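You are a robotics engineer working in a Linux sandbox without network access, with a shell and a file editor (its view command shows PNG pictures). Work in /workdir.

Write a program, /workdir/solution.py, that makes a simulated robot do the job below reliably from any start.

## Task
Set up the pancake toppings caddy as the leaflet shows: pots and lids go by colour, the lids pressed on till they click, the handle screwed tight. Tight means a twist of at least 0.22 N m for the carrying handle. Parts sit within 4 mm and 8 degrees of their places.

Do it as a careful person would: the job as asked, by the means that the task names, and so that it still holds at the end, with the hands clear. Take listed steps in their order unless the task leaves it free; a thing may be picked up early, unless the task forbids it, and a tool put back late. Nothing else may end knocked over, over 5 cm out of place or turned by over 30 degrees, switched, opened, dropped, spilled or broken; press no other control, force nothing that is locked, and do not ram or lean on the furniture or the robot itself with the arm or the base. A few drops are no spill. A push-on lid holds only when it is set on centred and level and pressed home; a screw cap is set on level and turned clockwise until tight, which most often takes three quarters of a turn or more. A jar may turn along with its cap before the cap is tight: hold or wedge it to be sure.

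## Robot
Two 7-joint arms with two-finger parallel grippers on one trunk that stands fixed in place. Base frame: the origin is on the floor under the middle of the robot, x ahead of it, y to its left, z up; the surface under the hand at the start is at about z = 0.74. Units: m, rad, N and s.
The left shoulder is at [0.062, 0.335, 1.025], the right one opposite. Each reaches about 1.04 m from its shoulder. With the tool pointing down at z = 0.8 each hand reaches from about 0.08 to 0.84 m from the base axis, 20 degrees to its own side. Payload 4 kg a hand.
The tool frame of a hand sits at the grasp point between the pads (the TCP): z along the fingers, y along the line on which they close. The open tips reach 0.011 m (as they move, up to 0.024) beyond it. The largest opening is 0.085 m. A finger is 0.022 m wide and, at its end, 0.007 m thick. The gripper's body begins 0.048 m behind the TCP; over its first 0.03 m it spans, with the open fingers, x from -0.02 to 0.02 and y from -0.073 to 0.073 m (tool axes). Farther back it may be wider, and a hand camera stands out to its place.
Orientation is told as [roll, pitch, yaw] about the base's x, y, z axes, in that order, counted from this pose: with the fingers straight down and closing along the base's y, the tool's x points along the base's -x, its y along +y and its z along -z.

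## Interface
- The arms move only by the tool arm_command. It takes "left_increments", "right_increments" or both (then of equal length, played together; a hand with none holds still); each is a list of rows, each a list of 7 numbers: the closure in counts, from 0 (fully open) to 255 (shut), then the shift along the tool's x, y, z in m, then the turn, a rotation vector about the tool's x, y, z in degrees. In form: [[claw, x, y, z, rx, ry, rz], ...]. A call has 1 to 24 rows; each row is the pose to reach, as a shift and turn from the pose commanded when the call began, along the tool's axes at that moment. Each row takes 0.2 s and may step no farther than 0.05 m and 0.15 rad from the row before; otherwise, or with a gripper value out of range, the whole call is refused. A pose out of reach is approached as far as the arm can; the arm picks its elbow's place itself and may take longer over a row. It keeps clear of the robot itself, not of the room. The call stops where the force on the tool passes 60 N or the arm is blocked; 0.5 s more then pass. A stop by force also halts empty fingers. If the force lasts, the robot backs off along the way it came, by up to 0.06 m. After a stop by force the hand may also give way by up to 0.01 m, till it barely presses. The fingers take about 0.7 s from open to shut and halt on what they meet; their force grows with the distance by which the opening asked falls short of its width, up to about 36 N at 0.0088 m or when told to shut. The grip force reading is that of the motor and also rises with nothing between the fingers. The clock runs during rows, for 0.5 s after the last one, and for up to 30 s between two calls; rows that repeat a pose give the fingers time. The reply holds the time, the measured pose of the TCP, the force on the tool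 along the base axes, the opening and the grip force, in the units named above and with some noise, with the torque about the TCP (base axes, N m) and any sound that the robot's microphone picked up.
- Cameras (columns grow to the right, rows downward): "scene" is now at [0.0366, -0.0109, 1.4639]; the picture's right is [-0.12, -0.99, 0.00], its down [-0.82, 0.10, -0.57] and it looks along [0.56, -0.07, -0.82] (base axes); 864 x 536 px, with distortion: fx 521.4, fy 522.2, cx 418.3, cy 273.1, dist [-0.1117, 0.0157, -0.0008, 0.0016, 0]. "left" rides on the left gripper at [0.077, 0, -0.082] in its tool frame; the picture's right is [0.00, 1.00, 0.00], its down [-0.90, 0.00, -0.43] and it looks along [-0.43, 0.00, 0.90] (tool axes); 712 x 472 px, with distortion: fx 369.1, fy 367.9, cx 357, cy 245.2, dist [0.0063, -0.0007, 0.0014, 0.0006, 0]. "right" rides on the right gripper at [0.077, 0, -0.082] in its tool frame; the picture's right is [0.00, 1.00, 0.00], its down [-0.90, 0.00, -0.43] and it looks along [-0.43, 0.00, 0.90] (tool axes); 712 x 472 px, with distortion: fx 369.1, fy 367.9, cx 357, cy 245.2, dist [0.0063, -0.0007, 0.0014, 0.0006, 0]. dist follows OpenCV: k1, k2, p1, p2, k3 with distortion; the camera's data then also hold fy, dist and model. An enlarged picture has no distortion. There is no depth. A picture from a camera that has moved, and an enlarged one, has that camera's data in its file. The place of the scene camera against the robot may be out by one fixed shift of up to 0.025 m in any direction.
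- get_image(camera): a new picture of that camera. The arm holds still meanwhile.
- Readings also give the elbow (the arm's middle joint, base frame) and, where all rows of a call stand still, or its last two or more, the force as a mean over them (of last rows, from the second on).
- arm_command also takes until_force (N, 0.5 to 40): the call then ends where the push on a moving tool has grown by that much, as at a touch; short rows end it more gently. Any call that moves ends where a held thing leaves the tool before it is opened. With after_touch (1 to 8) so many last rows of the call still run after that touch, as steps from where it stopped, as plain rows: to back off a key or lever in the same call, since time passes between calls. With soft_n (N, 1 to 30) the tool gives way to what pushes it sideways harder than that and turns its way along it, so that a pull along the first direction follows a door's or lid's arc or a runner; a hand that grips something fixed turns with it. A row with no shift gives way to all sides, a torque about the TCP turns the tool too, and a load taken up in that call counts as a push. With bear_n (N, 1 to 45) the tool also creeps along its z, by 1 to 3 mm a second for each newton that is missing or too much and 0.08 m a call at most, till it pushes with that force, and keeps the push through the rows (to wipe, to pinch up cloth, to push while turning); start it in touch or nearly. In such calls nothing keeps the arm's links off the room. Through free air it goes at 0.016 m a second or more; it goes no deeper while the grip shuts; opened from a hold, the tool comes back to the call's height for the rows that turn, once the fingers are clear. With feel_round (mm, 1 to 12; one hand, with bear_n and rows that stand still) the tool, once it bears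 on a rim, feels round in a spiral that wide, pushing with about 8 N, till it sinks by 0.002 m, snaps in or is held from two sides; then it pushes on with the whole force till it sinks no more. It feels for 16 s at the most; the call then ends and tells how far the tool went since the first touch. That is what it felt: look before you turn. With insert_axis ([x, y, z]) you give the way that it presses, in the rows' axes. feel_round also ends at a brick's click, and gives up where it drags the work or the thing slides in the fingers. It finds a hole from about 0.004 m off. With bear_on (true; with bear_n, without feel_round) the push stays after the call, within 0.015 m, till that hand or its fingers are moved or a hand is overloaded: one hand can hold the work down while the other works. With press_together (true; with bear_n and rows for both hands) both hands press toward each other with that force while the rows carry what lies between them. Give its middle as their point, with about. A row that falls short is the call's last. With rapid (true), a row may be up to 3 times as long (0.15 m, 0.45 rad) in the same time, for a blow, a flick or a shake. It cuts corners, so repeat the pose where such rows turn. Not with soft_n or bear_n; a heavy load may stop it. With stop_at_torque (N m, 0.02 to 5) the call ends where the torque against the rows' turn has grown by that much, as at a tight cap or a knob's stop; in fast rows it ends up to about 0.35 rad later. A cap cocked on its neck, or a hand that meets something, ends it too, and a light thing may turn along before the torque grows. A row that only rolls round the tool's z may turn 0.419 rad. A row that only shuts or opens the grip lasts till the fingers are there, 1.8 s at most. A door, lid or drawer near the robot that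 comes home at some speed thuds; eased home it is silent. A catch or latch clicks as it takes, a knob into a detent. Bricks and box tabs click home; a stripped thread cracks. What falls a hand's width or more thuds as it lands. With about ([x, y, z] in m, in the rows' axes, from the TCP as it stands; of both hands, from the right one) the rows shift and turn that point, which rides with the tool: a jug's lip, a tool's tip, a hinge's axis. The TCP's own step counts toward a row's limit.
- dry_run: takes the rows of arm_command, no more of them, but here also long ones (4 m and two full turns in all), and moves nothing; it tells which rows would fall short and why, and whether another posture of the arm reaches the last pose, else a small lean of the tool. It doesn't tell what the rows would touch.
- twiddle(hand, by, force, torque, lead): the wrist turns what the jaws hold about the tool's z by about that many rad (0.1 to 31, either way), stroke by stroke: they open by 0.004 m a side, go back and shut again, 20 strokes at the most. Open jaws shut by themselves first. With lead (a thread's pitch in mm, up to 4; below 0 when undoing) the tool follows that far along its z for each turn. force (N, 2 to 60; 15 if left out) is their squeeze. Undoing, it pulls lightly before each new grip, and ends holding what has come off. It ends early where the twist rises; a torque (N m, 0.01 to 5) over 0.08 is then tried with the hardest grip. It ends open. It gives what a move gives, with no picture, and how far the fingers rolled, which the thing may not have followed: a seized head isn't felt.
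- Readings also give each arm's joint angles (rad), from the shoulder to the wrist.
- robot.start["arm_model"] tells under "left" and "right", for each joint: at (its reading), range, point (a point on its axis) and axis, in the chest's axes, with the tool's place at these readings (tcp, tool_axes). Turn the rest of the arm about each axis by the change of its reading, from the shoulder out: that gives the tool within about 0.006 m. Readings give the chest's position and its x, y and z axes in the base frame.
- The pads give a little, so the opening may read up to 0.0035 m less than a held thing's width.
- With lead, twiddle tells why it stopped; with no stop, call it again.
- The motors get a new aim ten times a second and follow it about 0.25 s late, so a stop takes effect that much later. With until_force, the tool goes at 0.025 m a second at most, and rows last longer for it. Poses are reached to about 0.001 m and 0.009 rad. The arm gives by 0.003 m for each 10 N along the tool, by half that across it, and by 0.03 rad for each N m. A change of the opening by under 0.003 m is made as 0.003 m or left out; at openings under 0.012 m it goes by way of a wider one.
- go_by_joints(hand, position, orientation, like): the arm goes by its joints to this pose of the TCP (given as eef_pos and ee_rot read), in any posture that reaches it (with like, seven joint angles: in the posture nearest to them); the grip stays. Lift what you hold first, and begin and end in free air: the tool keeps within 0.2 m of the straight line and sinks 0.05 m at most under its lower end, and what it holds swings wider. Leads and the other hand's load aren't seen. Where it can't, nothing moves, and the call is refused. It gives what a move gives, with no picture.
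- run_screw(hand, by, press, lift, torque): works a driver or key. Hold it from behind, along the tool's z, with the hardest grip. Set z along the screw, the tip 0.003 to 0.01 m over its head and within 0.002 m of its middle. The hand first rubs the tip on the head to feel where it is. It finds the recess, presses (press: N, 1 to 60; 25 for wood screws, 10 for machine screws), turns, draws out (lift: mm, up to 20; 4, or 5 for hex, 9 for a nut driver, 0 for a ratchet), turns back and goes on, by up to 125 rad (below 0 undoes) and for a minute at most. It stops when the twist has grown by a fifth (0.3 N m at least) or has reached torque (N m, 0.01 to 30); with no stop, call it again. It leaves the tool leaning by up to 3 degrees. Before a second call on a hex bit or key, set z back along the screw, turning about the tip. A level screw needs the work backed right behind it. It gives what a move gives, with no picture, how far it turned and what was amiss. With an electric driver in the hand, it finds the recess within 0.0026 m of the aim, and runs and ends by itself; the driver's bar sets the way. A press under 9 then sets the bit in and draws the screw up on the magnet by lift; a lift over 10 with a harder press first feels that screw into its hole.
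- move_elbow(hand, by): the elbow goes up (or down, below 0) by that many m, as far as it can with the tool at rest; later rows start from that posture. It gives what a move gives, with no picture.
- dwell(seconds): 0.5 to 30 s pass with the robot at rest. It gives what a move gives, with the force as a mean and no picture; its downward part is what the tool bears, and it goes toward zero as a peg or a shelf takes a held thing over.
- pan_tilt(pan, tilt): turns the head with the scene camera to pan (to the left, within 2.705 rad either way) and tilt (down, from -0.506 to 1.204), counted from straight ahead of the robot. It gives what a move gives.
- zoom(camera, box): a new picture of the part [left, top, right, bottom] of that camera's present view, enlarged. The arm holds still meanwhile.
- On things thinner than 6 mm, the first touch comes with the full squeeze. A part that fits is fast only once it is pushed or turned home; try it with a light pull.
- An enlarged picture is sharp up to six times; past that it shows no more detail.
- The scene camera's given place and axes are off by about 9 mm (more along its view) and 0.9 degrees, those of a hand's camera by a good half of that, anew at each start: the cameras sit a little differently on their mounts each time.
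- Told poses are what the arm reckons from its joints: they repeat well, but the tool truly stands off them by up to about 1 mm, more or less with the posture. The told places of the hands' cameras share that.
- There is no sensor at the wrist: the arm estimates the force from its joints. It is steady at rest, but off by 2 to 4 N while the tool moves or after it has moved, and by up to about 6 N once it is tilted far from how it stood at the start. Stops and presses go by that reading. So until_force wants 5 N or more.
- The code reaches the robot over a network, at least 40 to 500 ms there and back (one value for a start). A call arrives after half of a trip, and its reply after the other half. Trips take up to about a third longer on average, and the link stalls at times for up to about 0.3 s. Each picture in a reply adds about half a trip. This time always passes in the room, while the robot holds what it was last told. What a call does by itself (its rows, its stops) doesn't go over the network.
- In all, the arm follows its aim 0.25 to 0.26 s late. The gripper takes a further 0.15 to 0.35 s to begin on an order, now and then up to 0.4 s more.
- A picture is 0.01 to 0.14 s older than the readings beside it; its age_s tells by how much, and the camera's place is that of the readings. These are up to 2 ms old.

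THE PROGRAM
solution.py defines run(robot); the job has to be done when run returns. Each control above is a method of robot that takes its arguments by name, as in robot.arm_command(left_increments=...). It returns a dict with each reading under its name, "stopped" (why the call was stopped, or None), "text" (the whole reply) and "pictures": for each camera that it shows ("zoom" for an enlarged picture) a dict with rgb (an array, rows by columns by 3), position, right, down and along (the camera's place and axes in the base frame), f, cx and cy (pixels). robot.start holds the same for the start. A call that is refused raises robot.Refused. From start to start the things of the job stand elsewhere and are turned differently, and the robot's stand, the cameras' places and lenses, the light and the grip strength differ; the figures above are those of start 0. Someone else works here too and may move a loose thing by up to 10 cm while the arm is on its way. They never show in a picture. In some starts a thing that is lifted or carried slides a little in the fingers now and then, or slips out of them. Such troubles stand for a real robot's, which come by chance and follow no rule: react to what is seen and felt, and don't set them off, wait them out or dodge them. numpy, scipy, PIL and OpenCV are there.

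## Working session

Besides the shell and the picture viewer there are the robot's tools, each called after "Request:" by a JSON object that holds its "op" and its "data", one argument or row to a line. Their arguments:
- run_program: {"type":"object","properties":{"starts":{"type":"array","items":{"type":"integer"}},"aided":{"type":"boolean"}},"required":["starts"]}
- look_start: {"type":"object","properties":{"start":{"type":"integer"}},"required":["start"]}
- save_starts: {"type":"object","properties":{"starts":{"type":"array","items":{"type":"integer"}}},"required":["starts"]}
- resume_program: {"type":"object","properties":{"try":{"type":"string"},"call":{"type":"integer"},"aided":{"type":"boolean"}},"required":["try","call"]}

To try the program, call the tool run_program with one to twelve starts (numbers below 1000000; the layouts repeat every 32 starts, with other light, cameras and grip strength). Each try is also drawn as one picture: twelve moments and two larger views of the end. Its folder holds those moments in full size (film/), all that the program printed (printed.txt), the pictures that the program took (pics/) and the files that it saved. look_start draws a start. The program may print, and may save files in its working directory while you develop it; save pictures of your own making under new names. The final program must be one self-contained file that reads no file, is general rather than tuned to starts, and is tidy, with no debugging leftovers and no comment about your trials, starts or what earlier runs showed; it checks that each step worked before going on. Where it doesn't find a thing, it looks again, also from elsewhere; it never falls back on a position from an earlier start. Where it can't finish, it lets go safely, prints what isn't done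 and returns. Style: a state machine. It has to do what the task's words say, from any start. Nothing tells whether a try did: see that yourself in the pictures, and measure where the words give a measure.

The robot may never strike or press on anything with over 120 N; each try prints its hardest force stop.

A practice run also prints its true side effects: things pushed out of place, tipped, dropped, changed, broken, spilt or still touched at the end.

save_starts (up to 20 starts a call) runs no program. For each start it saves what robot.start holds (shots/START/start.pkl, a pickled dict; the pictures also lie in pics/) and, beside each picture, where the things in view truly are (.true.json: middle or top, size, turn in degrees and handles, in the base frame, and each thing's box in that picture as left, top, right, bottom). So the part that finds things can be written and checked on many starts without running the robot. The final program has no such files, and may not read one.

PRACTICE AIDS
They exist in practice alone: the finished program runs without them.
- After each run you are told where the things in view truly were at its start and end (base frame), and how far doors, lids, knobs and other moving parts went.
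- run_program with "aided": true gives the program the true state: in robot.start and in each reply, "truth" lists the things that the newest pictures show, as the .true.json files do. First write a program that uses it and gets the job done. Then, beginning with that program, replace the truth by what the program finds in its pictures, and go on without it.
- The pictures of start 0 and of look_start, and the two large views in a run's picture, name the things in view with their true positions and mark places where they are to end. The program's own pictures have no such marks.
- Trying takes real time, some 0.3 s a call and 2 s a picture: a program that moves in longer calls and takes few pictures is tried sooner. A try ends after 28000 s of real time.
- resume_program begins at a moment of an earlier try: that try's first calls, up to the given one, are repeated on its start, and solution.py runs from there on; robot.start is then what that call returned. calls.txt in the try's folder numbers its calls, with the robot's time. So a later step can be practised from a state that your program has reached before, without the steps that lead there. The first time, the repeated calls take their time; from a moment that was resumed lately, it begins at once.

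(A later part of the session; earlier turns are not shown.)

```bash
cd /workdir && ls && ls src dev runs | head -150 && wc -l src/*.py
```

```text
dev
pics
runs
shots
solution.py
src
start0
dev:
base.py
build.sh
cal.py
colors.py
coolers.pkl
debug.py
drop.py
edit.py
exp1.py
exp2.py
exp3.py
gather.py
handles.pkl
lib.py
mont.py
mounts.pkl
mounts2.pkl
mounts3.pkl
mover.py
replay.py
show.sh
slides.py
spoons.pkl
t1.py
t10.py
t11.py
t12.py
t13.py
t14.py
t15.py
t16.py
t17.py
t18.py
t19.py
t2.py
t20.py
t21.py
t22.py
t23.py
t24.py
t25.py
t26.py
t27.py
t28.py
t29.py
t3.py
t30.py
t31.py
t32.py
t33.py
t34.py
t35.py
t36.py
t37.py
t38.py
t39.py
t4.py
t40.py
t41.py
t42.py
t5.py
t6.py
t7.py
t8.py
t9.py

runs:
002_start1
003_start0
004_start0
005_start1
005_start2
005_start3
005_start4
005_start5
005_start6
005_start7
005_start8
006_start0
006_start10
006_start11
006_start12
006_start13
006_start14
006_start15
006_start9
007_start0
008_start2
009_start6
010_start6
011_start6
012_start1
012_start6
013_start1
013_start10
013_start14
013_start15
013_start3
013_start4
013_start5
013_start9
014_start1
014_start10
014_start4
014_start6
015_start0
015_start11
015_start12
015_start13
015_start15
015_start2
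015_start3
015_start4
015_start5
015_start7
015_start8
015_start9

src:
00_head.py
10_geometry.py
20_models.py
30_vision.py
40_arm.py
50_things.py
60_planning.py
70_job.py
   18 src/00_head.py
  159 src/10_geometry.py
  137 src/20_models.py
  421 src/30_vision.py
  224 src/40_arm.py
  288 src/50_things.py
  183 src/60_planning.py
  393 src/70_job.py
 1823 total
```

```bash
cd /workdir && cat src/00_head.py src/10_geometry.py src/20_models.py
```

```text
"""Sets up the pancake toppings caddy in the leaflet's order.

Two ice packs go into the cooler, the deck goes on top and the handle is screwed onto the post;
then come the pots and their lids, by colour, and last the four spoons. `Job` is the state machine.
"""

import contextlib
import copy
import enum
import functools
import itertools
from collections import Counter, namedtuple

import cv2
import numpy as np
from scipy.spatial import ConvexHull
from scipy.spatial.transform import Rotation

# --------------------------------------------------------------------------------------
# Geometry: a pose is a 4 x 4 matrix in metres; bodies are convex.
# --------------------------------------------------------------------------------------

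TABLE = 0.74
FINGERS_DOWN = np.diag([-1.0, 1.0, -1.0])


def pose(position=(0, 0, 0), rotation=None):
    result = np.eye(4)
    result[:3, 3] = position
    if rotation is not None:
        result[:3, :3] = rotation
    return result


def shift(x=0.0, y=0.0, z=0.0):
    return pose((x, y, z))


def turn(axis, angle):
    i, j = {"x": (1, 2), "y": (2, 0), "z": (0, 1)}[axis]
    result = np.eye(4)
    result[[i, j, j, i], [i, j, i, j]] = np.cos(angle), np.cos(angle), np.sin(angle), -np.sin(angle)
    return result


def level(position, yaw=0.0):
    return pose(position) @ turn("z", yaw)


def from_step(step):
    return pose(step[:3], Rotation.from_rotvec(step[3:]).as_matrix())


def to_step(transform):
    return np.r_[transform[:3, 3], Rotation.from_matrix(transform[:3, :3]).as_rotvec()]


def inverse(transform):
    back = transform[:3, :3].T
    return pose(-back @ transform[:3, 3], back)


def moved(transform, points):
    return np.asarray(points, float) @ transform[:3, :3].T + transform[:3, 3]


def place_of(transform):
    return transform[:3, 3]


def tilt_of(transform):
    return np.arccos(np.clip(transform[2, 2], -1, 1))


def bearing(vector):
    return np.arctan2(vector[1], vector[0])


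def wrapped(angle):
    return (angle + np.pi) % (2 * np.pi) - np.pi


def length(vector):
    return float(np.linalg.norm(vector))


def apart(first, second):
    return length(place_of(first) - place_of(second))


def turns(degrees):
    """Turns about z, so many degrees apart."""
    return [turn("z", angle) for angle in np.radians(np.arange(0, 360, degrees))]


def disc(radius, z, x=0.0, y=0.0):
    angles = np.linspace(0, 2 * np.pi, 48, endpoint=False)
    return np.c_[x + radius * np.cos(angles), y + radius * np.sin(angles), np.full(len(angles), z)]


def lathe(profile, x=0.0, y=0.0):
    """A body of revolution from (radius, height) pairs."""
    return np.vstack([disc(radius, z, x, y) for radius, z in profile])


def block(low, high):
    return np.array(list(itertools.product(*zip(low, high))), float)


def panel(half_x, half_y, z):
    return block((-half_x, -half_y, z), (half_x, half_y, z))[::2]


def rounded_block(half_x, half_y, height, radius):
    directions = np.array([(np.cos(a) * np.cos(b), np.sin(a) * np.cos(b), np.sin(b))
                           for a in np.radians(np.arange(7.5, 360, 15))
                           for b in np.radians(np.arange(-82.5, 90, 15))])
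    core = np.array([half_x, half_y, height / 2]) - radius
    return np.sign(directions) * core + radius * directions + (0, 0, height / 2)


class Solid:
    """A convex body, for clearance and for lines of sight."""

    def __init__(self, points, planes=None):
        if planes is None:
            hull = ConvexHull(points)
            points, planes = points[hull.vertices], np.unique(hull.equations.round(4), axis=0)
        self.points, self.planes = points, planes
        self.low, self.high = points.min(0), points.max(0)

    def at(self, where):
        return Solid(moved(where, self.points), self.planes @ inverse(where))

    def distance(self, points, horizon):
        """How near the points come, if that is less than the horizon."""
        reach = max(horizon, 0)
        near = points[np.all((points > self.low - reach) & (points < self.high + reach), axis=1)]
        return (near @ self.planes[:, :3].T + self.planes[:, 3]).max(1).min(initial=horizon)

    def entry(self, eye, rays, margin):
        """How far each unit ray from the eye goes till it enters the body, grown by the margin; inf if it misses."""
        beside = np.linalg.norm(np.cross(rays, (self.low + self.high) / 2 - eye), axis=1)
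        near = beside < length(self.high - self.low) / 2 + margin
        slopes = rays[near] @ self.planes[:, :3].T + 1e-12
        crossings = (margin - self.planes @ np.r_[eye, 1]) / slopes
        enter, leave = np.where(slopes < 0, crossings, 0).max(1), np.where(slopes > 0, crossings, 9).min(1)
        depths = np.full(len(rays), np.inf)
        depths[near] = np.where(enter < leave, enter, np.inf)
        return depths

    def hides(self, eye, points, margin=0.002):
        """Which points lie behind the body, grown by the margin, as seen from the eye."""
        spans = np.linalg.norm(points - eye, axis=1)
        return self.entry(eye, (points - eye) / spans[:, None], margin) < spans - 3 * margin

    def skin(self, spacing):
        """Points spread over the surface."""
        clouds = [self.points]
        for a, b, c in self.points[ConvexHull(self.points).simplices]:
            count = int(max(length(a - b), length(b - c), length(c - a)) / spacing * 1.5) + 1
            i, j = np.tril_indices(count + 1)
            clouds.append(a + np.outer(count - i, b - a) / count + np.outer(j, c - a) / count)
        cloud = np.vstack(clouds)
        return cloud[np.unique(np.round(cloud / spacing), axis=0, return_index=True)[1]]


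def clearance(points, solids, horizon):
    """How near the points come to the solids or the table, up to the horizon."""
    low, high = points.min(0) - horizon, points.max(0) + horizon
    least = min(horizon, 3 * (points[:, 2].min() - TABLE))
    for solid in solids:
        if (solid.high > low).all() and (solid.low < high).all():
            least = solid.distance(points, least)
    return least


# --------------------------------------------------------------------------------------
# Models. Each has its origin in the middle of its foot, with z up.
# --------------------------------------------------------------------------------------

# A convex body whose outline shows in `colour`; it `hides` the outlines that fall within it.
# An "opening" is an edge of any colour, and a "line" is such an edge seen through the opening.
Outline = namedtuple("Outline", "points colour hides", defaults=(True,))
LINES = ("opening", "line")
ANY_EDGE = (*LINES, "edge")


class Model:
    """`alike` lists the turns that leave the thing as it is.

    Its solid `bodies`, and the `patches` of colour by which it is searched for, default to its outlines.
    """

    def __init__(self, outlines, alike=(np.eye(4),), bodies=None, patches=None):
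        self.outlines, self.alike = outlines, alike
        self.patches = patches or [outline for outline in outlines if outline.colour not in ANY_EDGE]
        self.colour = outlines[0].colour
        self.round = len(alike) > 2
        self.solids = [Solid(body) for body in bodies or [outline.points for outline in outlines]]
        self.points = np.vstack([solid.points for solid in self.solids])
        self.middle = (self.points.min(0) + self.points.max(0)) / 2
        self.radius = np.linalg.norm(self.points - self.middle, axis=1).max()

    def skin(self):
        return np.vstack([solid.skin(0.008) for solid in self.solids])

    def at(self, where):
        return [solid.at(where) for solid in self.solids]


CORNERS = {"red": (1, -1), "green": (-1, -1), "yellow": (1, 1), "blue": (-1, 1)}
HOLES = {colour: (0.050 * x, 0.039 * y) for colour, (x, y) in CORNERS.items()}
SOCKETS = {colour: (0.095 * x, 0.039 * y) for colour, (x, y) in CORNERS.items()}
BAYS = (0.05, -0.05)
RACK_HOLES = [shift(x, 0, 0.008) for x in (0.075, 0.025, -0.025, -0.075)]

COOLER = Model(
    [Outline(rounded_block(0.115, 0.086, 0.0515, 0.005), "marble", False),
     Outline(panel(0.1065, 0.078, 0.050), "opening", False),
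     Outline(disc(0.011, 0.0505), "line", False), Outline(disc(0.003, 0.086), "line", False)]
    + [Outline(panel(0.0293 + ridge, 0.0672 + ridge, 0.0185) + (x, 0, 0), "line", False)
       for x in BAYS for ridge in (0, 0.0021)], turns(180),
    [block((x, -0.086, 0), (x + 0.010, 0.086, 0.052)) for x in (-0.115, 0.105)]
    + [block((-0.115, y, 0), (0.115, y + 0.010, 0.052)) for y in (-0.086, 0.076)]
    + [block((-0.115, -0.086, 0), (0.115, 0.086, 0.010)),
       lathe([(0.011, 0), (0.011, 0.044)]), lathe([(0.004, 0.044), (0.004, 0.086)])])
ICE_PACK = Model([Outline(rounded_block(0.0267, 0.0646, 0.016, 0.003) + (0, 0, 0.001), "ice")], turns(180),
                 [block((-0.027, -0.065, 0), (0.027, 0.065, 0.017))])
DECK_PLATE = block((-0.115, -0.086, 0.005), (0.115, 0.086, 0.013))
DECK_STUBS = [lathe([(0.014, 0.013), (0.014, 0.029)])] + [
    lathe([(0.0105, 0.013), (0.0105, 0.025)], x, y) for x, y in SOCKETS.values()]
DECK = Model(
    [Outline(DECK_PLATE, "wood", False)]
    + [Outline(disc(0.0325, 0.013, x, y), colour, False) for colour, (x, y) in HOLES.items()]
    + [Outline(stub, None) for stub in DECK_STUBS],
    bodies=[DECK_PLATE, block((-0.104, -0.075, 0), (0.104, 0.075, 0.005))] + DECK_STUBS)
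HANDLE = Model([Outline(lathe(profile), "black") for profile in (
    [(0.008, 0.041), (0.018, 0.047), (0.018, 0.061), (0.0172, 0.0632), (0.015, 0.064)],
    [(0.008, 0.024), (0.008, 0.041)],
    [(0.011, 0), (0.011, 0.016), (0.008, 0.024)])], turns(15))
POT_BODY = lathe([(0.026, 0), (0.026, 0.052)])
POTS = {colour: Model([Outline(disc(0.0259, 0.0515), colour, False)], turns(15), [POT_BODY],
                      [Outline(POT_BODY, colour, False)] + [Outline(disc(0.022, 0.049), "cream")] * (colour == "blue"))
        for colour in CORNERS}
LIDS = {colour: Model([Outline(lathe([(0.0287, 0), (0.0287, 0.010)]), colour),
                       Outline(lathe([(0.0095, 0.010), (0.0090, 0.024)]), colour)], turns(15))
        for colour in CORNERS}
SPOON_BOWL = lathe([(np.cos(u), np.sin(u)) for u in np.linspace(0, 1.4, 5)])[::2, [0, 2, 1]] * (0.012, 0.006, 0.0175)
SPOON = Model([Outline(lathe([(0.0054, 0), (0.0054, 0.080)]), "black"), Outline(SPOON_BOWL + (0, -0.0022, 0.105), "edge"),
               Outline(lathe([(0.0025, 0.080), (0.0025, 0.089)]), None)])
RACK_BODIES = [block((-0.095, -0.024, 0), (0.1005, 0.024, 0.030)), block((0.1005, -0.024, 0), (0.1545, 0.024, 0.008)),
               lathe([(0.0035, 0.008), (0.0035, 0.020)], 0.128)]
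RACK = Model([Outline(body, "wood") for body in RACK_BODIES[:2]] + [Outline(RACK_BODIES[0][1::2], "opening", False)],
             bodies=RACK_BODIES)


def on_leaflet(points):
    """From (rightward, upward) on the leaflet's leaning board to its model's frame."""
    across, upward = np.array(points, float).T[:2]
    return np.c_[upward * np.sin(0.52), -across, upward * np.cos(0.52)]


LEAFLET_BOARD = on_leaflet(block((-0.212, 0), (0.212, 0.305)))
LEAFLET = Model(
    [Outline(on_leaflet(block((0.054, 0.013), (0.146, 0.082))), "wood", False),
     Outline(on_leaflet([(0.032, 0.250), (0.088, 0.233), (0.070, 0.201), (0.010, 0.223)]), "wood", False),
     Outline(on_leaflet([(-0.068, 0.248), (-0.048, 0.243), (-0.067, 0.217), (-0.083, 0.222)]), "ice", False)]
    + [Outline(on_leaflet(disc(0.013, 0, 0.100 + 0.020 * x, 0.0475 + 0.0155 * y)), colour, False)
       for colour, (x, y) in CORNERS.items()],
    bodies=[np.vstack([LEAFLET_BOARD, LEAFLET_BOARD * (1.3, 1, 0)])])

# The wall, and the end of the table where other work stands.
SURROUNDINGS = [Solid(block((0.98, -1.0, TABLE), (1.2, 1.0, 1.6))), Solid(block((0.3, 0.62, TABLE), (1.0, 1.0, 0.95)))]

FULL_OPENING = 0.085
FINGER_HALF_WIDTH = 0.011
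HAND_CAMERA = np.array([0.077, 0.0, -0.082])
WRIST = np.array([0.0, 0.0, -0.309])
HAND_BODY = [Solid(body) for body in (
    block((-0.016, -0.022, -0.095), (0.016, 0.022, -0.047)),
    lathe([(0.038, -0.092), (0.040, -0.160), (0.047, -0.200), (0.047, -0.360)]),
    block((-0.056, -0.022, -0.123), (-0.030, 0.022, -0.078)),
    block((0.060, -0.016, -0.120), (0.098, 0.016, -0.079)),
    block((0.035, -0.047, -0.182), (0.079, 0.047, -0.124)))]

Hand = namedtuple("Hand", "fingers solids skin")


def finger_reach(opening):
    """How far the finger tips stand beyond the tool point; they swing on a link."""
    return np.sqrt(0.0575 ** 2 - (opening / 2 - 0.0055) ** 2) - 0.033


@functools.cache
def hand_model(opening_mm):
    """The gripper and the wrist in the tool frame: the fingers' model, all solids, and points over their surface."""
    half, tip = opening_mm / 2000, finger_reach(opening_mm / 1000)
    linkage = [(0.0135, half, tip - 0.038), (0.0135, half + 0.014, tip - 0.036), (0.0135, half + 0.032, tip - 0.044),
               (0.0135, 0.064 + 0.2 * half, -0.062 - 0.65 * half), (0.0195, 0.006, -0.085),
               (0.0195, half + 0.002, tip - 0.058)]
    pad = block((-FINGER_HALF_WIDTH, half, tip - 0.038), (FINGER_HALF_WIDTH, half + 0.0075, tip))
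    pad_outline = block((-FINGER_HALF_WIDTH, half + 0.0002, tip - 0.038), (0.0085, half + 0.0085, tip - 0.0005))
    backing = [block((-0.009, half + 0.0075, tip - 0.038), (0.009, half + 0.0135, tip - 0.006)),
               np.array([(side * x, y, z) for x, y, z in linkage for side in (-1, 1)])]
    mirrors = ((1, 1, 1), (1, -1, 1))
    fingers = Model([Outline(body * mirror, "black" if body is pad_outline else None)
                     for mirror in mirrors for body in [pad_outline] + backing],
                    bodies=[body * mirror for mirror in mirrors for body in [pad] + backing])
    skin = [solid.skin(0.006) for solid in fingers.solids] + [solid.skin(0.012) for solid in HAND_BODY]
    return Hand(fingers, fingers.solids + HAND_BODY, np.vstack(skin))
```

```bash
cd /workdir && cat src/30_vision.py
```

```text
# --------------------------------------------------------------------------------------
# Vision: outlines of the models are matched to colour edges in the pictures.
# --------------------------------------------------------------------------------------

# Colours as multiples of the table's colour, and the least saturation at which they count.
COLOURS = {
    "red": ((0.95, 0.27, 0.23), 0.35), "green": ((0.32, 0.66, 0.29), 0.30),
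    "yellow": ((1.20, 0.93, 0.16), 0.66), "blue": ((0.25, 0.48, 0.97), 0.35),
    "ice": ((0.44, 0.97, 1.27), 0.35), "wood": ((1.05, 0.77, 0.48), 0.28),
}
HUE_TOLERANCE = {"red": 0.40, "green": 0.40, "yellow": 0.25, "blue": 0.25, "ice": 0.22, "wood": 0.22}

# Where a colour is probed, as distances outward from its outline, and with what weight.
PROBES = {"marble": {-0.045: 0.4, -0.025: 0.3, -0.005: 0.3, 0.010: -0.5, 0.020: -0.5}}

MOUNT_FREEDOM = np.array([0.01, 0.01, 0.01, 0.015, 0.015, 0.015])
WORK_AREA = np.array([(0.26, -0.66), (0.98, 0.62)])

Trace = namedtuple("Trace", "points normals pixels found merits")


def ramp(value, low, high):
    return np.clip((value - low) / (high - low), 0, 1)


def tint(rgb, colour):
    """Each pixel's saturation toward the colour, and how well its hue agrees (0 to 1)."""
    wanted = np.float32(COLOURS[colour][0]) - np.mean(COLOURS[colour][0], dtype=np.float32)
    brightness = rgb.mean(-1)
    chroma = rgb - brightness[..., None]
    along = chroma @ wanted / length(wanted)
    hue_error = np.arccos(np.clip(along / (np.linalg.norm(chroma, axis=-1) + 1e-6), -1, 1))
    return along / (brightness + 0.02), ramp(hue_error / HUE_TOLERANCE[colour], 1.3, 0.7)


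def blueness(rgb):
    return (rgb[..., 2] - rgb[..., 0]) / (rgb[..., 2] + rgb[..., 0] + 0.05)


def likeness(rgb, colour):
    """How much each pixel looks like the colour, from 0 to 1."""
    if colour == "black":
        return ramp(rgb.max(-1), 0.50, 0.34)
    if colour == "cream":
        return ramp(rgb.min(-1) / cv2.blur(rgb.mean(-1), (61, 61)), 1.1, 1.3)
    if colour == "marble":
        grey = np.ptp(cv2.blur(rgb, (3, 3)), axis=-1) < 0.14 * rgb.mean(-1)
        blue = cv2.GaussianBlur(blueness(rgb) * grey, (0, 0), 1.5)
        return np.where(grey, ramp(cv2.dilate(blue, np.ones((5, 5))), -0.01, 0.05), 0.3)
    saturation, hue = tint(rgb, colour)
    return hue * ramp(saturation / COLOURS[colour][1], 0.8, 1.2)


def told_frame(picture):
    axes = np.c_[picture["right"], picture["down"], picture["along"]]
    return pose(picture["position"], Rotation.from_matrix(axes).as_matrix())


class Camera:
    """What is learnt about one camera: how it sits on its carrier, and its colour cast."""

    def __init__(self, first_picture, carrier):
        self.mount = self.told_mount = inverse(carrier) @ told_frame(first_picture)
        pixels = first_picture["rgb"].reshape(-1, 3).astype(np.float32)
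        self.white = np.median(pixels[pixels.sum(1) > np.median(pixels.sum(1))], axis=0)


class View:
    """One picture, with the pose of the camera's carrier and the solids that stand in the way of the view."""

    def __init__(self, picture, camera, carrier, screens):
        self.camera, self.carrier, self.screens = camera, carrier, screens
        self.focal = np.array([picture["f"], picture.get("fy", picture["f"])])
        self.centre = np.array([picture["cx"], picture["cy"]])
        self.distortion = np.array(picture.get("dist", np.zeros(5)), float)
        self.rgb = picture["rgb"].astype(np.float32) / camera.white
        self.size = np.array(self.rgb.shape[1::-1])

    @property
    def frame(self):
        return self.carrier @ self.camera.mount

    def behind(self, solids):
        """The same picture with more solids in the way."""
        view = copy.copy(self)
        view.screens = self.screens + solids
        return view

    def of_carrier(self):
        """The same picture in the carrier's own frame."""
        view = copy.copy(self)
        view.carrier, view.screens = np.eye(4), []
        return view

    def scale(self, where):
        """Pixels to the metre at a pose."""
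        return self.focal[0] / max(apart(self.frame, where), 0.03)

    def project(self, points):
        local = moved(inverse(self.frame), points)
        depth = np.maximum(local[..., 2], 0.005)
        x, y = local[..., 0] / depth, local[..., 1] / depth
        k1, k2, p1, p2, k3 = self.distortion
        r2 = np.minimum(x * x + y * y, 2.0)
        radial = 1 + r2 * (k1 + r2 * (k2 + r2 * k3))
        near = x * x + y * y < 2.0
        return np.stack([x * radial + near * (2 * p1 * x * y + p2 * (r2 + 2 * x * x)),
                         y * radial + near * (p1 * (r2 + 2 * y * y) + 2 * p2 * x * y)],
                        -1) * self.focal + self.centre

    def rays(self, pixels):
        matrix = np.array([[self.focal[0], 0, self.centre[0]], [0, self.focal[1], self.centre[1]], [0, 0, 1]])
        flat = cv2.undistortPoints(np.array(pixels, float).reshape(-1, 1, 2), matrix, self.distortion)[:, 0]
        rays = np.c_[flat, np.ones(len(flat))] @ self.frame[:3, :3].T
        return rays / np.linalg.norm(rays, axis=1, keepdims=True)

    def on_plane(self, pixels, z):
        """Where the rays through the pixels meet the level plane at height z."""
        eye, rays = place_of(self.frame), self.rays(pixels)
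        return eye + rays * ((z - eye[2]) / np.minimum(rays[:, 2:], -1e-3))

    def sample(self, pixels):
        pixels = np.clip(pixels, -9, 2000).astype(np.float32)
        return cv2.remap(self.rgb, pixels[..., 0], pixels[..., 1], cv2.INTER_LINEAR)

    def shows(self, pixels, margin=2):
        return np.all((pixels > margin) & (pixels < self.size - 1 - margin), axis=-1)

    def sees(self, points, screens):
        eye = place_of(self.frame)
        return ~np.any([np.zeros(len(points), bool)] + [screen.hides(eye, points) for screen in screens], axis=0)

    def hull(self, points):
        """The convex outline of a body: its corners in the picture and their indices."""
        pixels = self.project(points)
        order = cv2.convexHull(pixels.astype(np.float32), returnPoints=False)[:, 0]
        return pixels[order], order


def outward_normals(corners):
    sides = np.roll(corners, -1, 0) - corners
    lengths = np.linalg.norm(sides, axis=1) + 1e-9
    return np.c_[sides[:, 1], -sides[:, 0]] / lengths[:, None], lengths


def covered(corners, pixels, margin):
    normals, _ = outward_normals(corners)
    return (pixels @ normals.T - np.sum(corners * normals, 1)).max(1) < margin


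def visible_edges(view, outlines, where, screens):
    """Evenly spaced points on each outline: (colour, model points, pixels, outward normals)."""
    hulls = [view.hull(moved(where, outline.points)) for outline in outlines]
    edges = []
    for index, (outline, (corners, order)) in enumerate(zip(outlines, hulls)):
        if outline.colour is None or len(order) < 3:
            continue
        normals, lengths = outward_normals(corners)
        ends = np.cumsum(lengths)
        along = (np.arange(count := int(np.clip(ends[-1] / 4, 24, 200))) + 0.5) * ends[-1] / count
        side = np.searchsorted(ends, along)
        share = (1 - (ends[side] - along) / lengths[side])[:, None]
        points = outline.points[order[side]] * (1 - share) + outline.points[np.roll(order, -1)[side]] * share
        pixels = view.project(moved(where, points))
        keep = view.shows(pixels, 4)
        for other, (other_corners, _) in enumerate(hulls):
            if other != index and outlines[other].hides and outline.colour not in LINES:
                keep &= ~covered(other_corners, pixels, 1.0)
            if outline.colour == "line" and outlines[other].colour == "opening":
                keep &= covered(other_corners, pixels, -2.0)
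        if keep.any():
            edges.append((outline.colour, points[keep], pixels[keep], normals[side][keep]))
    if not edges:
        return []
    in_sight = view.sees(moved(where, np.vstack([edge[1] for edge in edges])), screens)
    shares = np.split(in_sight, np.cumsum([len(edge[1]) for edge in edges]))
    return [(colour, *(column[keep] for column in columns))
            for (colour, *columns), keep in zip(edges, shares) if keep.any()]


def edge_merit(rgb, colour):
    """Along profiles sampled every half pixel: edge strength, and how much it looks like the body's edge."""
    inside, outside = np.s_[:, 2:-10], np.s_[:, 10:-2]
    change = rgb[:, 2:] - rgb[:, :-2]
    if colour == "marble":
        summed = np.cumsum(blueness(rgb), axis=1)
        merit = ramp((2 * summed[:, 6:-6] - summed[:, :-12] - summed[:, 12:]) / 6, 0, 0.02)
    elif colour in ANY_EDGE:
        merit = ramp(np.linalg.norm(change, axis=-1)[:, 5:-5], 0.01, 0.08)
    elif colour == "black":
        brightness = rgb.mean(-1)
        merit = ramp(brightness[inside], 0.60, 0.40) * ramp(brightness[outside] / (brightness[inside] + 0.02), 1.2, 2.0)
    else:
        change -= change.mean(-1, keepdims=True)
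        saturation, hue = tint(rgb, colour)
        merit = hue[inside] * ramp((saturation[inside] - saturation[outside]) / COLOURS[colour][1], 0.1, 0.6)
    return np.linalg.norm(change, axis=-1), merit


def trace(view, outlines, where, reach):
    """Searches across the model's outlines, `reach` metres each way, for the real edges."""
    span = int(np.clip(reach * view.scale(where), 2, 40)) + 3
    offsets = np.arange(-2 * span, 2 * span + 1) / 2
    parts = [(np.zeros((0, 3)), np.zeros((0, 2)), np.zeros((0, 2)), np.zeros(0, bool), np.zeros((0, 4 * span - 11)))]
    for colour, points, pixels, normals in visible_edges(view, outlines, where, view.screens):
        across = pixels[:, None] + offsets[:, None] * normals[:, None]
        tangents = normals[:, None, ::-1] * (1, -1)
        sideways = range(-7, 8) if colour in ("marble", *LINES) else range(-1, 2)
        strength, merit = edge_merit(np.mean([view.sample(across + k * tangents) for k in sideways], axis=0), colour)
        before, here, after = strength[:, 4:-6], strength[:, 5:-5], strength[:, 6:-4]
        merit = merit * ((here >= before) & (here > after)) * here / (here + 0.04) * view.shows(across[:, 6:-6], 4)
        best = np.arange(len(points)), np.argmax(merit * (1 - 0.5 * (offsets[6:-6] / span) ** 2), axis=1)
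        bend = np.minimum(before[best] - 2 * here[best] + after[best], -1e-6)
        offset = offsets[6:-6][best[1]] + 0.25 * (before[best] - after[best]) / bend
        parts.append((points, normals, pixels + offset[:, None] * normals, merit[best] > 0.12, merit))
    return Trace(*(np.concatenate(column) for column in zip(*parts)))


def misses(view, edges, where):
    """By how many pixels the traced edges lie outside the model's outline."""
    return np.sum((edges.pixels - view.project(moved(where, edges.points))) * edges.normals, 1)


class Fit:
    """A model's pose under adjustment; `freedom` is how far it may be out along and about the pivot's axes."""

    def __init__(self, model, where, freedom, pivot=None):
        self.frame = self.guess = level(moved(where, model.middle), bearing(where[:, 1])) if pivot is None else pivot
        self.offset = inverse(self.frame) @ where
        self.outlines = [outline._replace(points=moved(self.offset, outline.points)) for outline in model.outlines]
        self.freedom = np.maximum(freedom, 1e-6)
        self.traces = []

    @property
    def where(self):
        return self.frame @ self.offset

    @property
    def in_sight(self):
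        return sum(len(edges.found) for _, edges in self.traces)

    def hits(self):
        """For each view, the outline's normals and which of its points lie on real edges."""
        return [(edges.normals, edges.found & (abs(misses(view, edges, self.frame)) < max(1.2, 0.0009 * view.scale(self.frame))))
                for view, edges in self.traces]

    @property
    def matched(self):
        return sum(hit.sum() for _, hit in self.hits())

    @property
    def support(self):
        """The share of the outline that lies on real edges; less if the edges that run one way are missing."""
        overall, ways = self.matched / max(self.in_sight, 12), disc(1, 0)[:24:2, :2]
        weakest = 0
        for normals, hit in self.hits():
            weights = (normals @ ways.T) ** 8
            weakest += len(hit) * ((hit @ weights + 4 * overall) / (weights.sum(0) + 4)).min()
        return min(overall, 2 * weakest / max(self.in_sight, 12))

    def vote(self, views, reach):
        """Tries all shifts and turns on the table within reach, and takes the one that meets the most edges."""
        steps = np.linspace(-reach, reach, 25)
        swing = min(reach / np.linalg.norm(self.outlines[0].points, axis=1).max(), self.freedom[5], 0.3)
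        trials = np.array(list(itertools.product(steps, steps, np.linspace(-swing, swing, 1 + 10 * (swing > 0.01)))))
        votes = -0.01 * np.linalg.norm(trials, axis=1)
        for view in views:
            edges = trace(view, self.outlines, self.frame, 1.5 * reach)
            if edges.found.any():
                rates = [(misses(view, edges, self.frame) - misses(view, edges, self.frame @ nudge)) * 2000
                         for nudge in (shift(x=0.001), shift(y=0.001), turn("z", 0.001))]
                blur = max(1.5, (steps[1] - steps[0]) * view.scale(self.frame))
                merits = cv2.GaussianBlur(np.pad(edges.merits, ((0, 0), (8, 8))), (31, 1), blur)
                columns = np.clip(trials @ rates + merits.shape[1] / 2, 0, merits.shape[1] - 1).astype(int)
                votes += merits[np.arange(len(merits)), columns].sum(1)
        x, y, yaw = trials[votes.argmax()]
        self.frame = self.frame @ level((x, y, 0), yaw)
        return self

    def retrace(self, views, reach):
        self.traces = [(view, trace(view, self.outlines, self.frame, reach)) for view in views]

    def refine(self, views, reach):
        """Moves the model onto the edges, searching less far in each round."""
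        for reach in narrowing(reach):
            self.retrace(views, reach)
            adjust([self], reach)
        return self


def narrowing(reach):
    return np.geomspace(reach, 0.001, 1 + int(np.log2(reach / 0.0007)))


def adjust(fits, reach, camera=None):
    """Robust least squares over the fits' traced edges, for their poses and optionally a camera's mount."""
    spread = np.concatenate([fit.freedom for fit in fits] + [MOUNT_FREEDOM])
    widths = np.geomspace(reach, 0.0004, 8) if camera else reach * np.array([1.0, 0.5, 0.3, 0.3])
    for width in widths:
        strayed = [to_step(inverse(fit.guess) @ fit.frame) for fit in fits]
        strayed.append(to_step(inverse(camera.told_mount) @ camera.mount) if camera else np.zeros(6))
        matrix, pull = np.diag(spread ** -2.0), -np.concatenate(strayed) / spread ** 2
        for i, fit in enumerate(fits):
            for view, edges in fit.traces:
                to_camera = inverse(view.frame) @ fit.frame
                local = moved(to_camera, edges.points)
                slope = edges.normals * view.focal / local[:, 2:]
                slope = np.c_[slope, -np.sum(slope * local[:, :2], 1) / local[:, 2]]
                own = slope @ to_camera[:3, :3]
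                jacobian = np.zeros((len(local), len(spread)))
                jacobian[:, 6 * i:6 * i + 6] = np.c_[own, np.cross(edges.points, own)]
                if view.camera is camera:
                    jacobian[:, -6:] = -np.c_[slope, np.cross(local, slope)]
                error = misses(view, edges, fit.frame)
                weight = 0.3 * edges.found / (1 + (error / max(width * view.scale(fit.frame), 0.8)) ** 2) ** 2
                matrix += jacobian.T @ (jacobian * weight[:, None])
                pull += jacobian.T @ (error * weight)
        steps = np.linalg.solve(matrix, pull).reshape(-1, 6)
        for fit, step in zip(fits, steps):
            fit.frame = fit.frame @ from_step(step)
        if camera:
            camera.mount = camera.mount @ from_step(steps[-1])


def search(view, outlines, stances, around, radius, count):
    """Slides each stance over the table; returns the best (score, pose) pairs for colour inside and none outside."""
    cell, rim = 0.003, 80
    half = int(radius / cell) + rim
    grid = np.moveaxis(np.mgrid[-half:half + 1, -half:half + 1], 0, -1) * cell + around[:2]
    open_view = np.ones(view.rgb.shape[:2], np.float32)
    for screen in view.screens:
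        cv2.fillConvexPoly(open_view, view.hull(screen.points)[0].astype(np.int32), 0)
    colour_map = functools.cache(lambda colour: likeness(view.rgb, colour).astype(np.float32) * open_view)

    @functools.cache
    def layer(colour, height):
        pixels = view.project(np.dstack([grid, np.full(grid.shape[:2], height)])).astype(np.float32)
        return cv2.blur(cv2.remap(colour_map(colour), pixels[..., 0], pixels[..., 1], cv2.INTER_LINEAR), (3, 3))

    middle = view.on_plane([view.size / 2], TABLE)[0] * (1, 1, 0)
    inner = 2 * (half - rim) + 1
    scores = np.zeros((len(stances), inner, inner), np.float32)
    for score, stance in zip(scores, stances):
        where = pose(middle) @ stance
        edges = visible_edges(view, outlines, where, [])
        for colour, points, pixels, normals in edges:
            some = slice(None, None, len(points) // 24 + 1)
            heights = moved(where, points[some])[:, 2].round(2)
            for offset, sign in PROBES.get(colour, {-0.003: 1, 0.007: -1}).items():
                probes = view.on_plane(pixels[some] + normals[some] * offset * view.scale(where), heights[:, None])
                cells = np.clip(np.round((probes - middle)[:, :2] / cell).astype(int) + rim, 0, 2 * rim)
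                for (i, j), height in zip(cells, heights):
                    score += layer(colour, height)[i:i + inner, j:j + inner] * np.float32(sign / len(heights) / len(edges))
    places = grid[rim:-rim, rim:-rim]
    best, results = scores.max(0) * np.all((places > WORK_AREA[0]) & (places < WORK_AREA[1]), axis=-1), []
    for _ in range(count):
        i, j = np.unravel_index(best.argmax(), best.shape)
        results.append((best[i, j], shift(*places[i, j]) @ stances[scores[:, i, j].argmax()]))
        cv2.circle(best, (int(j), int(i)), 9, -1.0, -1)
    return results


def sharp_edges(view):
    """A mask of the picture's thin edges, and the direction of each pixel's gradient (0 to pi)."""
    smooth = cv2.GaussianBlur(np.log(view.rgb + 0.12), (0, 0), 1.2)
    slopes = np.stack([cv2.Sobel(smooth, -1, 1, 0), cv2.Sobel(smooth, -1, 0, 1)])
    strongest = np.sum(slopes ** 2, axis=0).argmax(-1)[None, ..., None]
    across, down = np.take_along_axis(slopes, strongest, -1)[..., 0]
    mask = cv2.Canny((across * 1000).astype(np.int16), (down * 1000).astype(np.int16), 90, 180, L2gradient=True)
    return mask > 0, np.arctan2(down, across) % np.pi


class Portrait:
    """The edges that a held part shows to the hand's camera, as points on the part in the tool's frame."""

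    SECTORS = 12

    def __init__(self, view, solids):
        mask, directions = sharp_edges(view)
        eye, rays = place_of(view.frame), view.rays(np.argwhere(mask)[:, ::-1])
        depths = np.min([solid.entry(eye, rays, 0.0008) for solid in solids], axis=0)
        keep = depths + 0.004 < np.min([screen.entry(eye, rays, 0.0015) for screen in view.screens], axis=0)
        keep = np.flatnonzero(keep)[::keep.sum() // 500 + 1]
        self.points = eye + rays[keep] * depths[keep, None]
        self.sectors = (directions[mask][keep] / np.pi * self.SECTORS).astype(int) % self.SECTORS

    def follow(self, view, spins):
        """Looks for the same edges in a new view; returns how they have moved between the pads, or None."""
        mask, directions = sharp_edges(view)
        distances = np.stack([
            cv2.distanceTransform(np.uint8(~mask | (np.cos(2 * directions - (2 * k + 1) * np.pi / self.SECTORS) < 0.75)),
                                  cv2.DIST_L2, 5) for k in range(self.SECTORS)])

        def scores(motion, trials, blur):
            points = moved(motion, self.points)
            pixels = view.project(points)
            rates = [(view.project(moved(from_step(nudge), points)) - pixels) * 1e4 for nudge in np.eye(6) * 1e-4]
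            shifted = np.float32(pixels + 0.5) + np.tensordot(np.float32(trials), np.float32(rates), 1)
            x, y = np.moveaxis(np.clip(shifted, 0, view.size - 1).astype(np.int16), -1, 0)
            return (np.exp(-0.5 * (distances / blur) ** 2)[self.sectors, y, x].mean(1)
                    - 4 * abs(trials[:, :3] + place_of(motion)).sum(1))

        def grid(step, counts):
            swing = step / np.sqrt(np.mean(np.sum(self.points ** 2, 1)))
            counts = np.minimum(counts, [9, 9, 9, 9, 0.3 / swing, 0.2 / swing * spins]).astype(int)
            return np.array(list(itertools.product(*[range(-n, n + 1) for n in counts]))) * np.repeat([step, swing], 3)

        def polished(motion):
            for step in (0.0006, 0.0003):
                trials = grid(step, [3, 0, 3, 0, 3, 3])
                merits = scores(motion, trials, 1.0)
                motion = from_step(trials[merits.argmax()]) @ motion
            return merits.max(), motion

        coarse = grid(0.0015, [6, 0, 7, 0, 7, 6]) + (0, 0, 0.004, 0, 0, 0)
        starts = coarse[np.argsort(-scores(np.eye(4), coarse, 2.5))[:6]]
        score, motion = max((polished(from_step(start)) for start in starts), key=lambda item: item[0])
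        if score < 1.3 * scores(np.eye(4), np.zeros((1, 6)), 1.0)[0]:
            return None
        self.points = moved(motion, self.points)
        return motion
```

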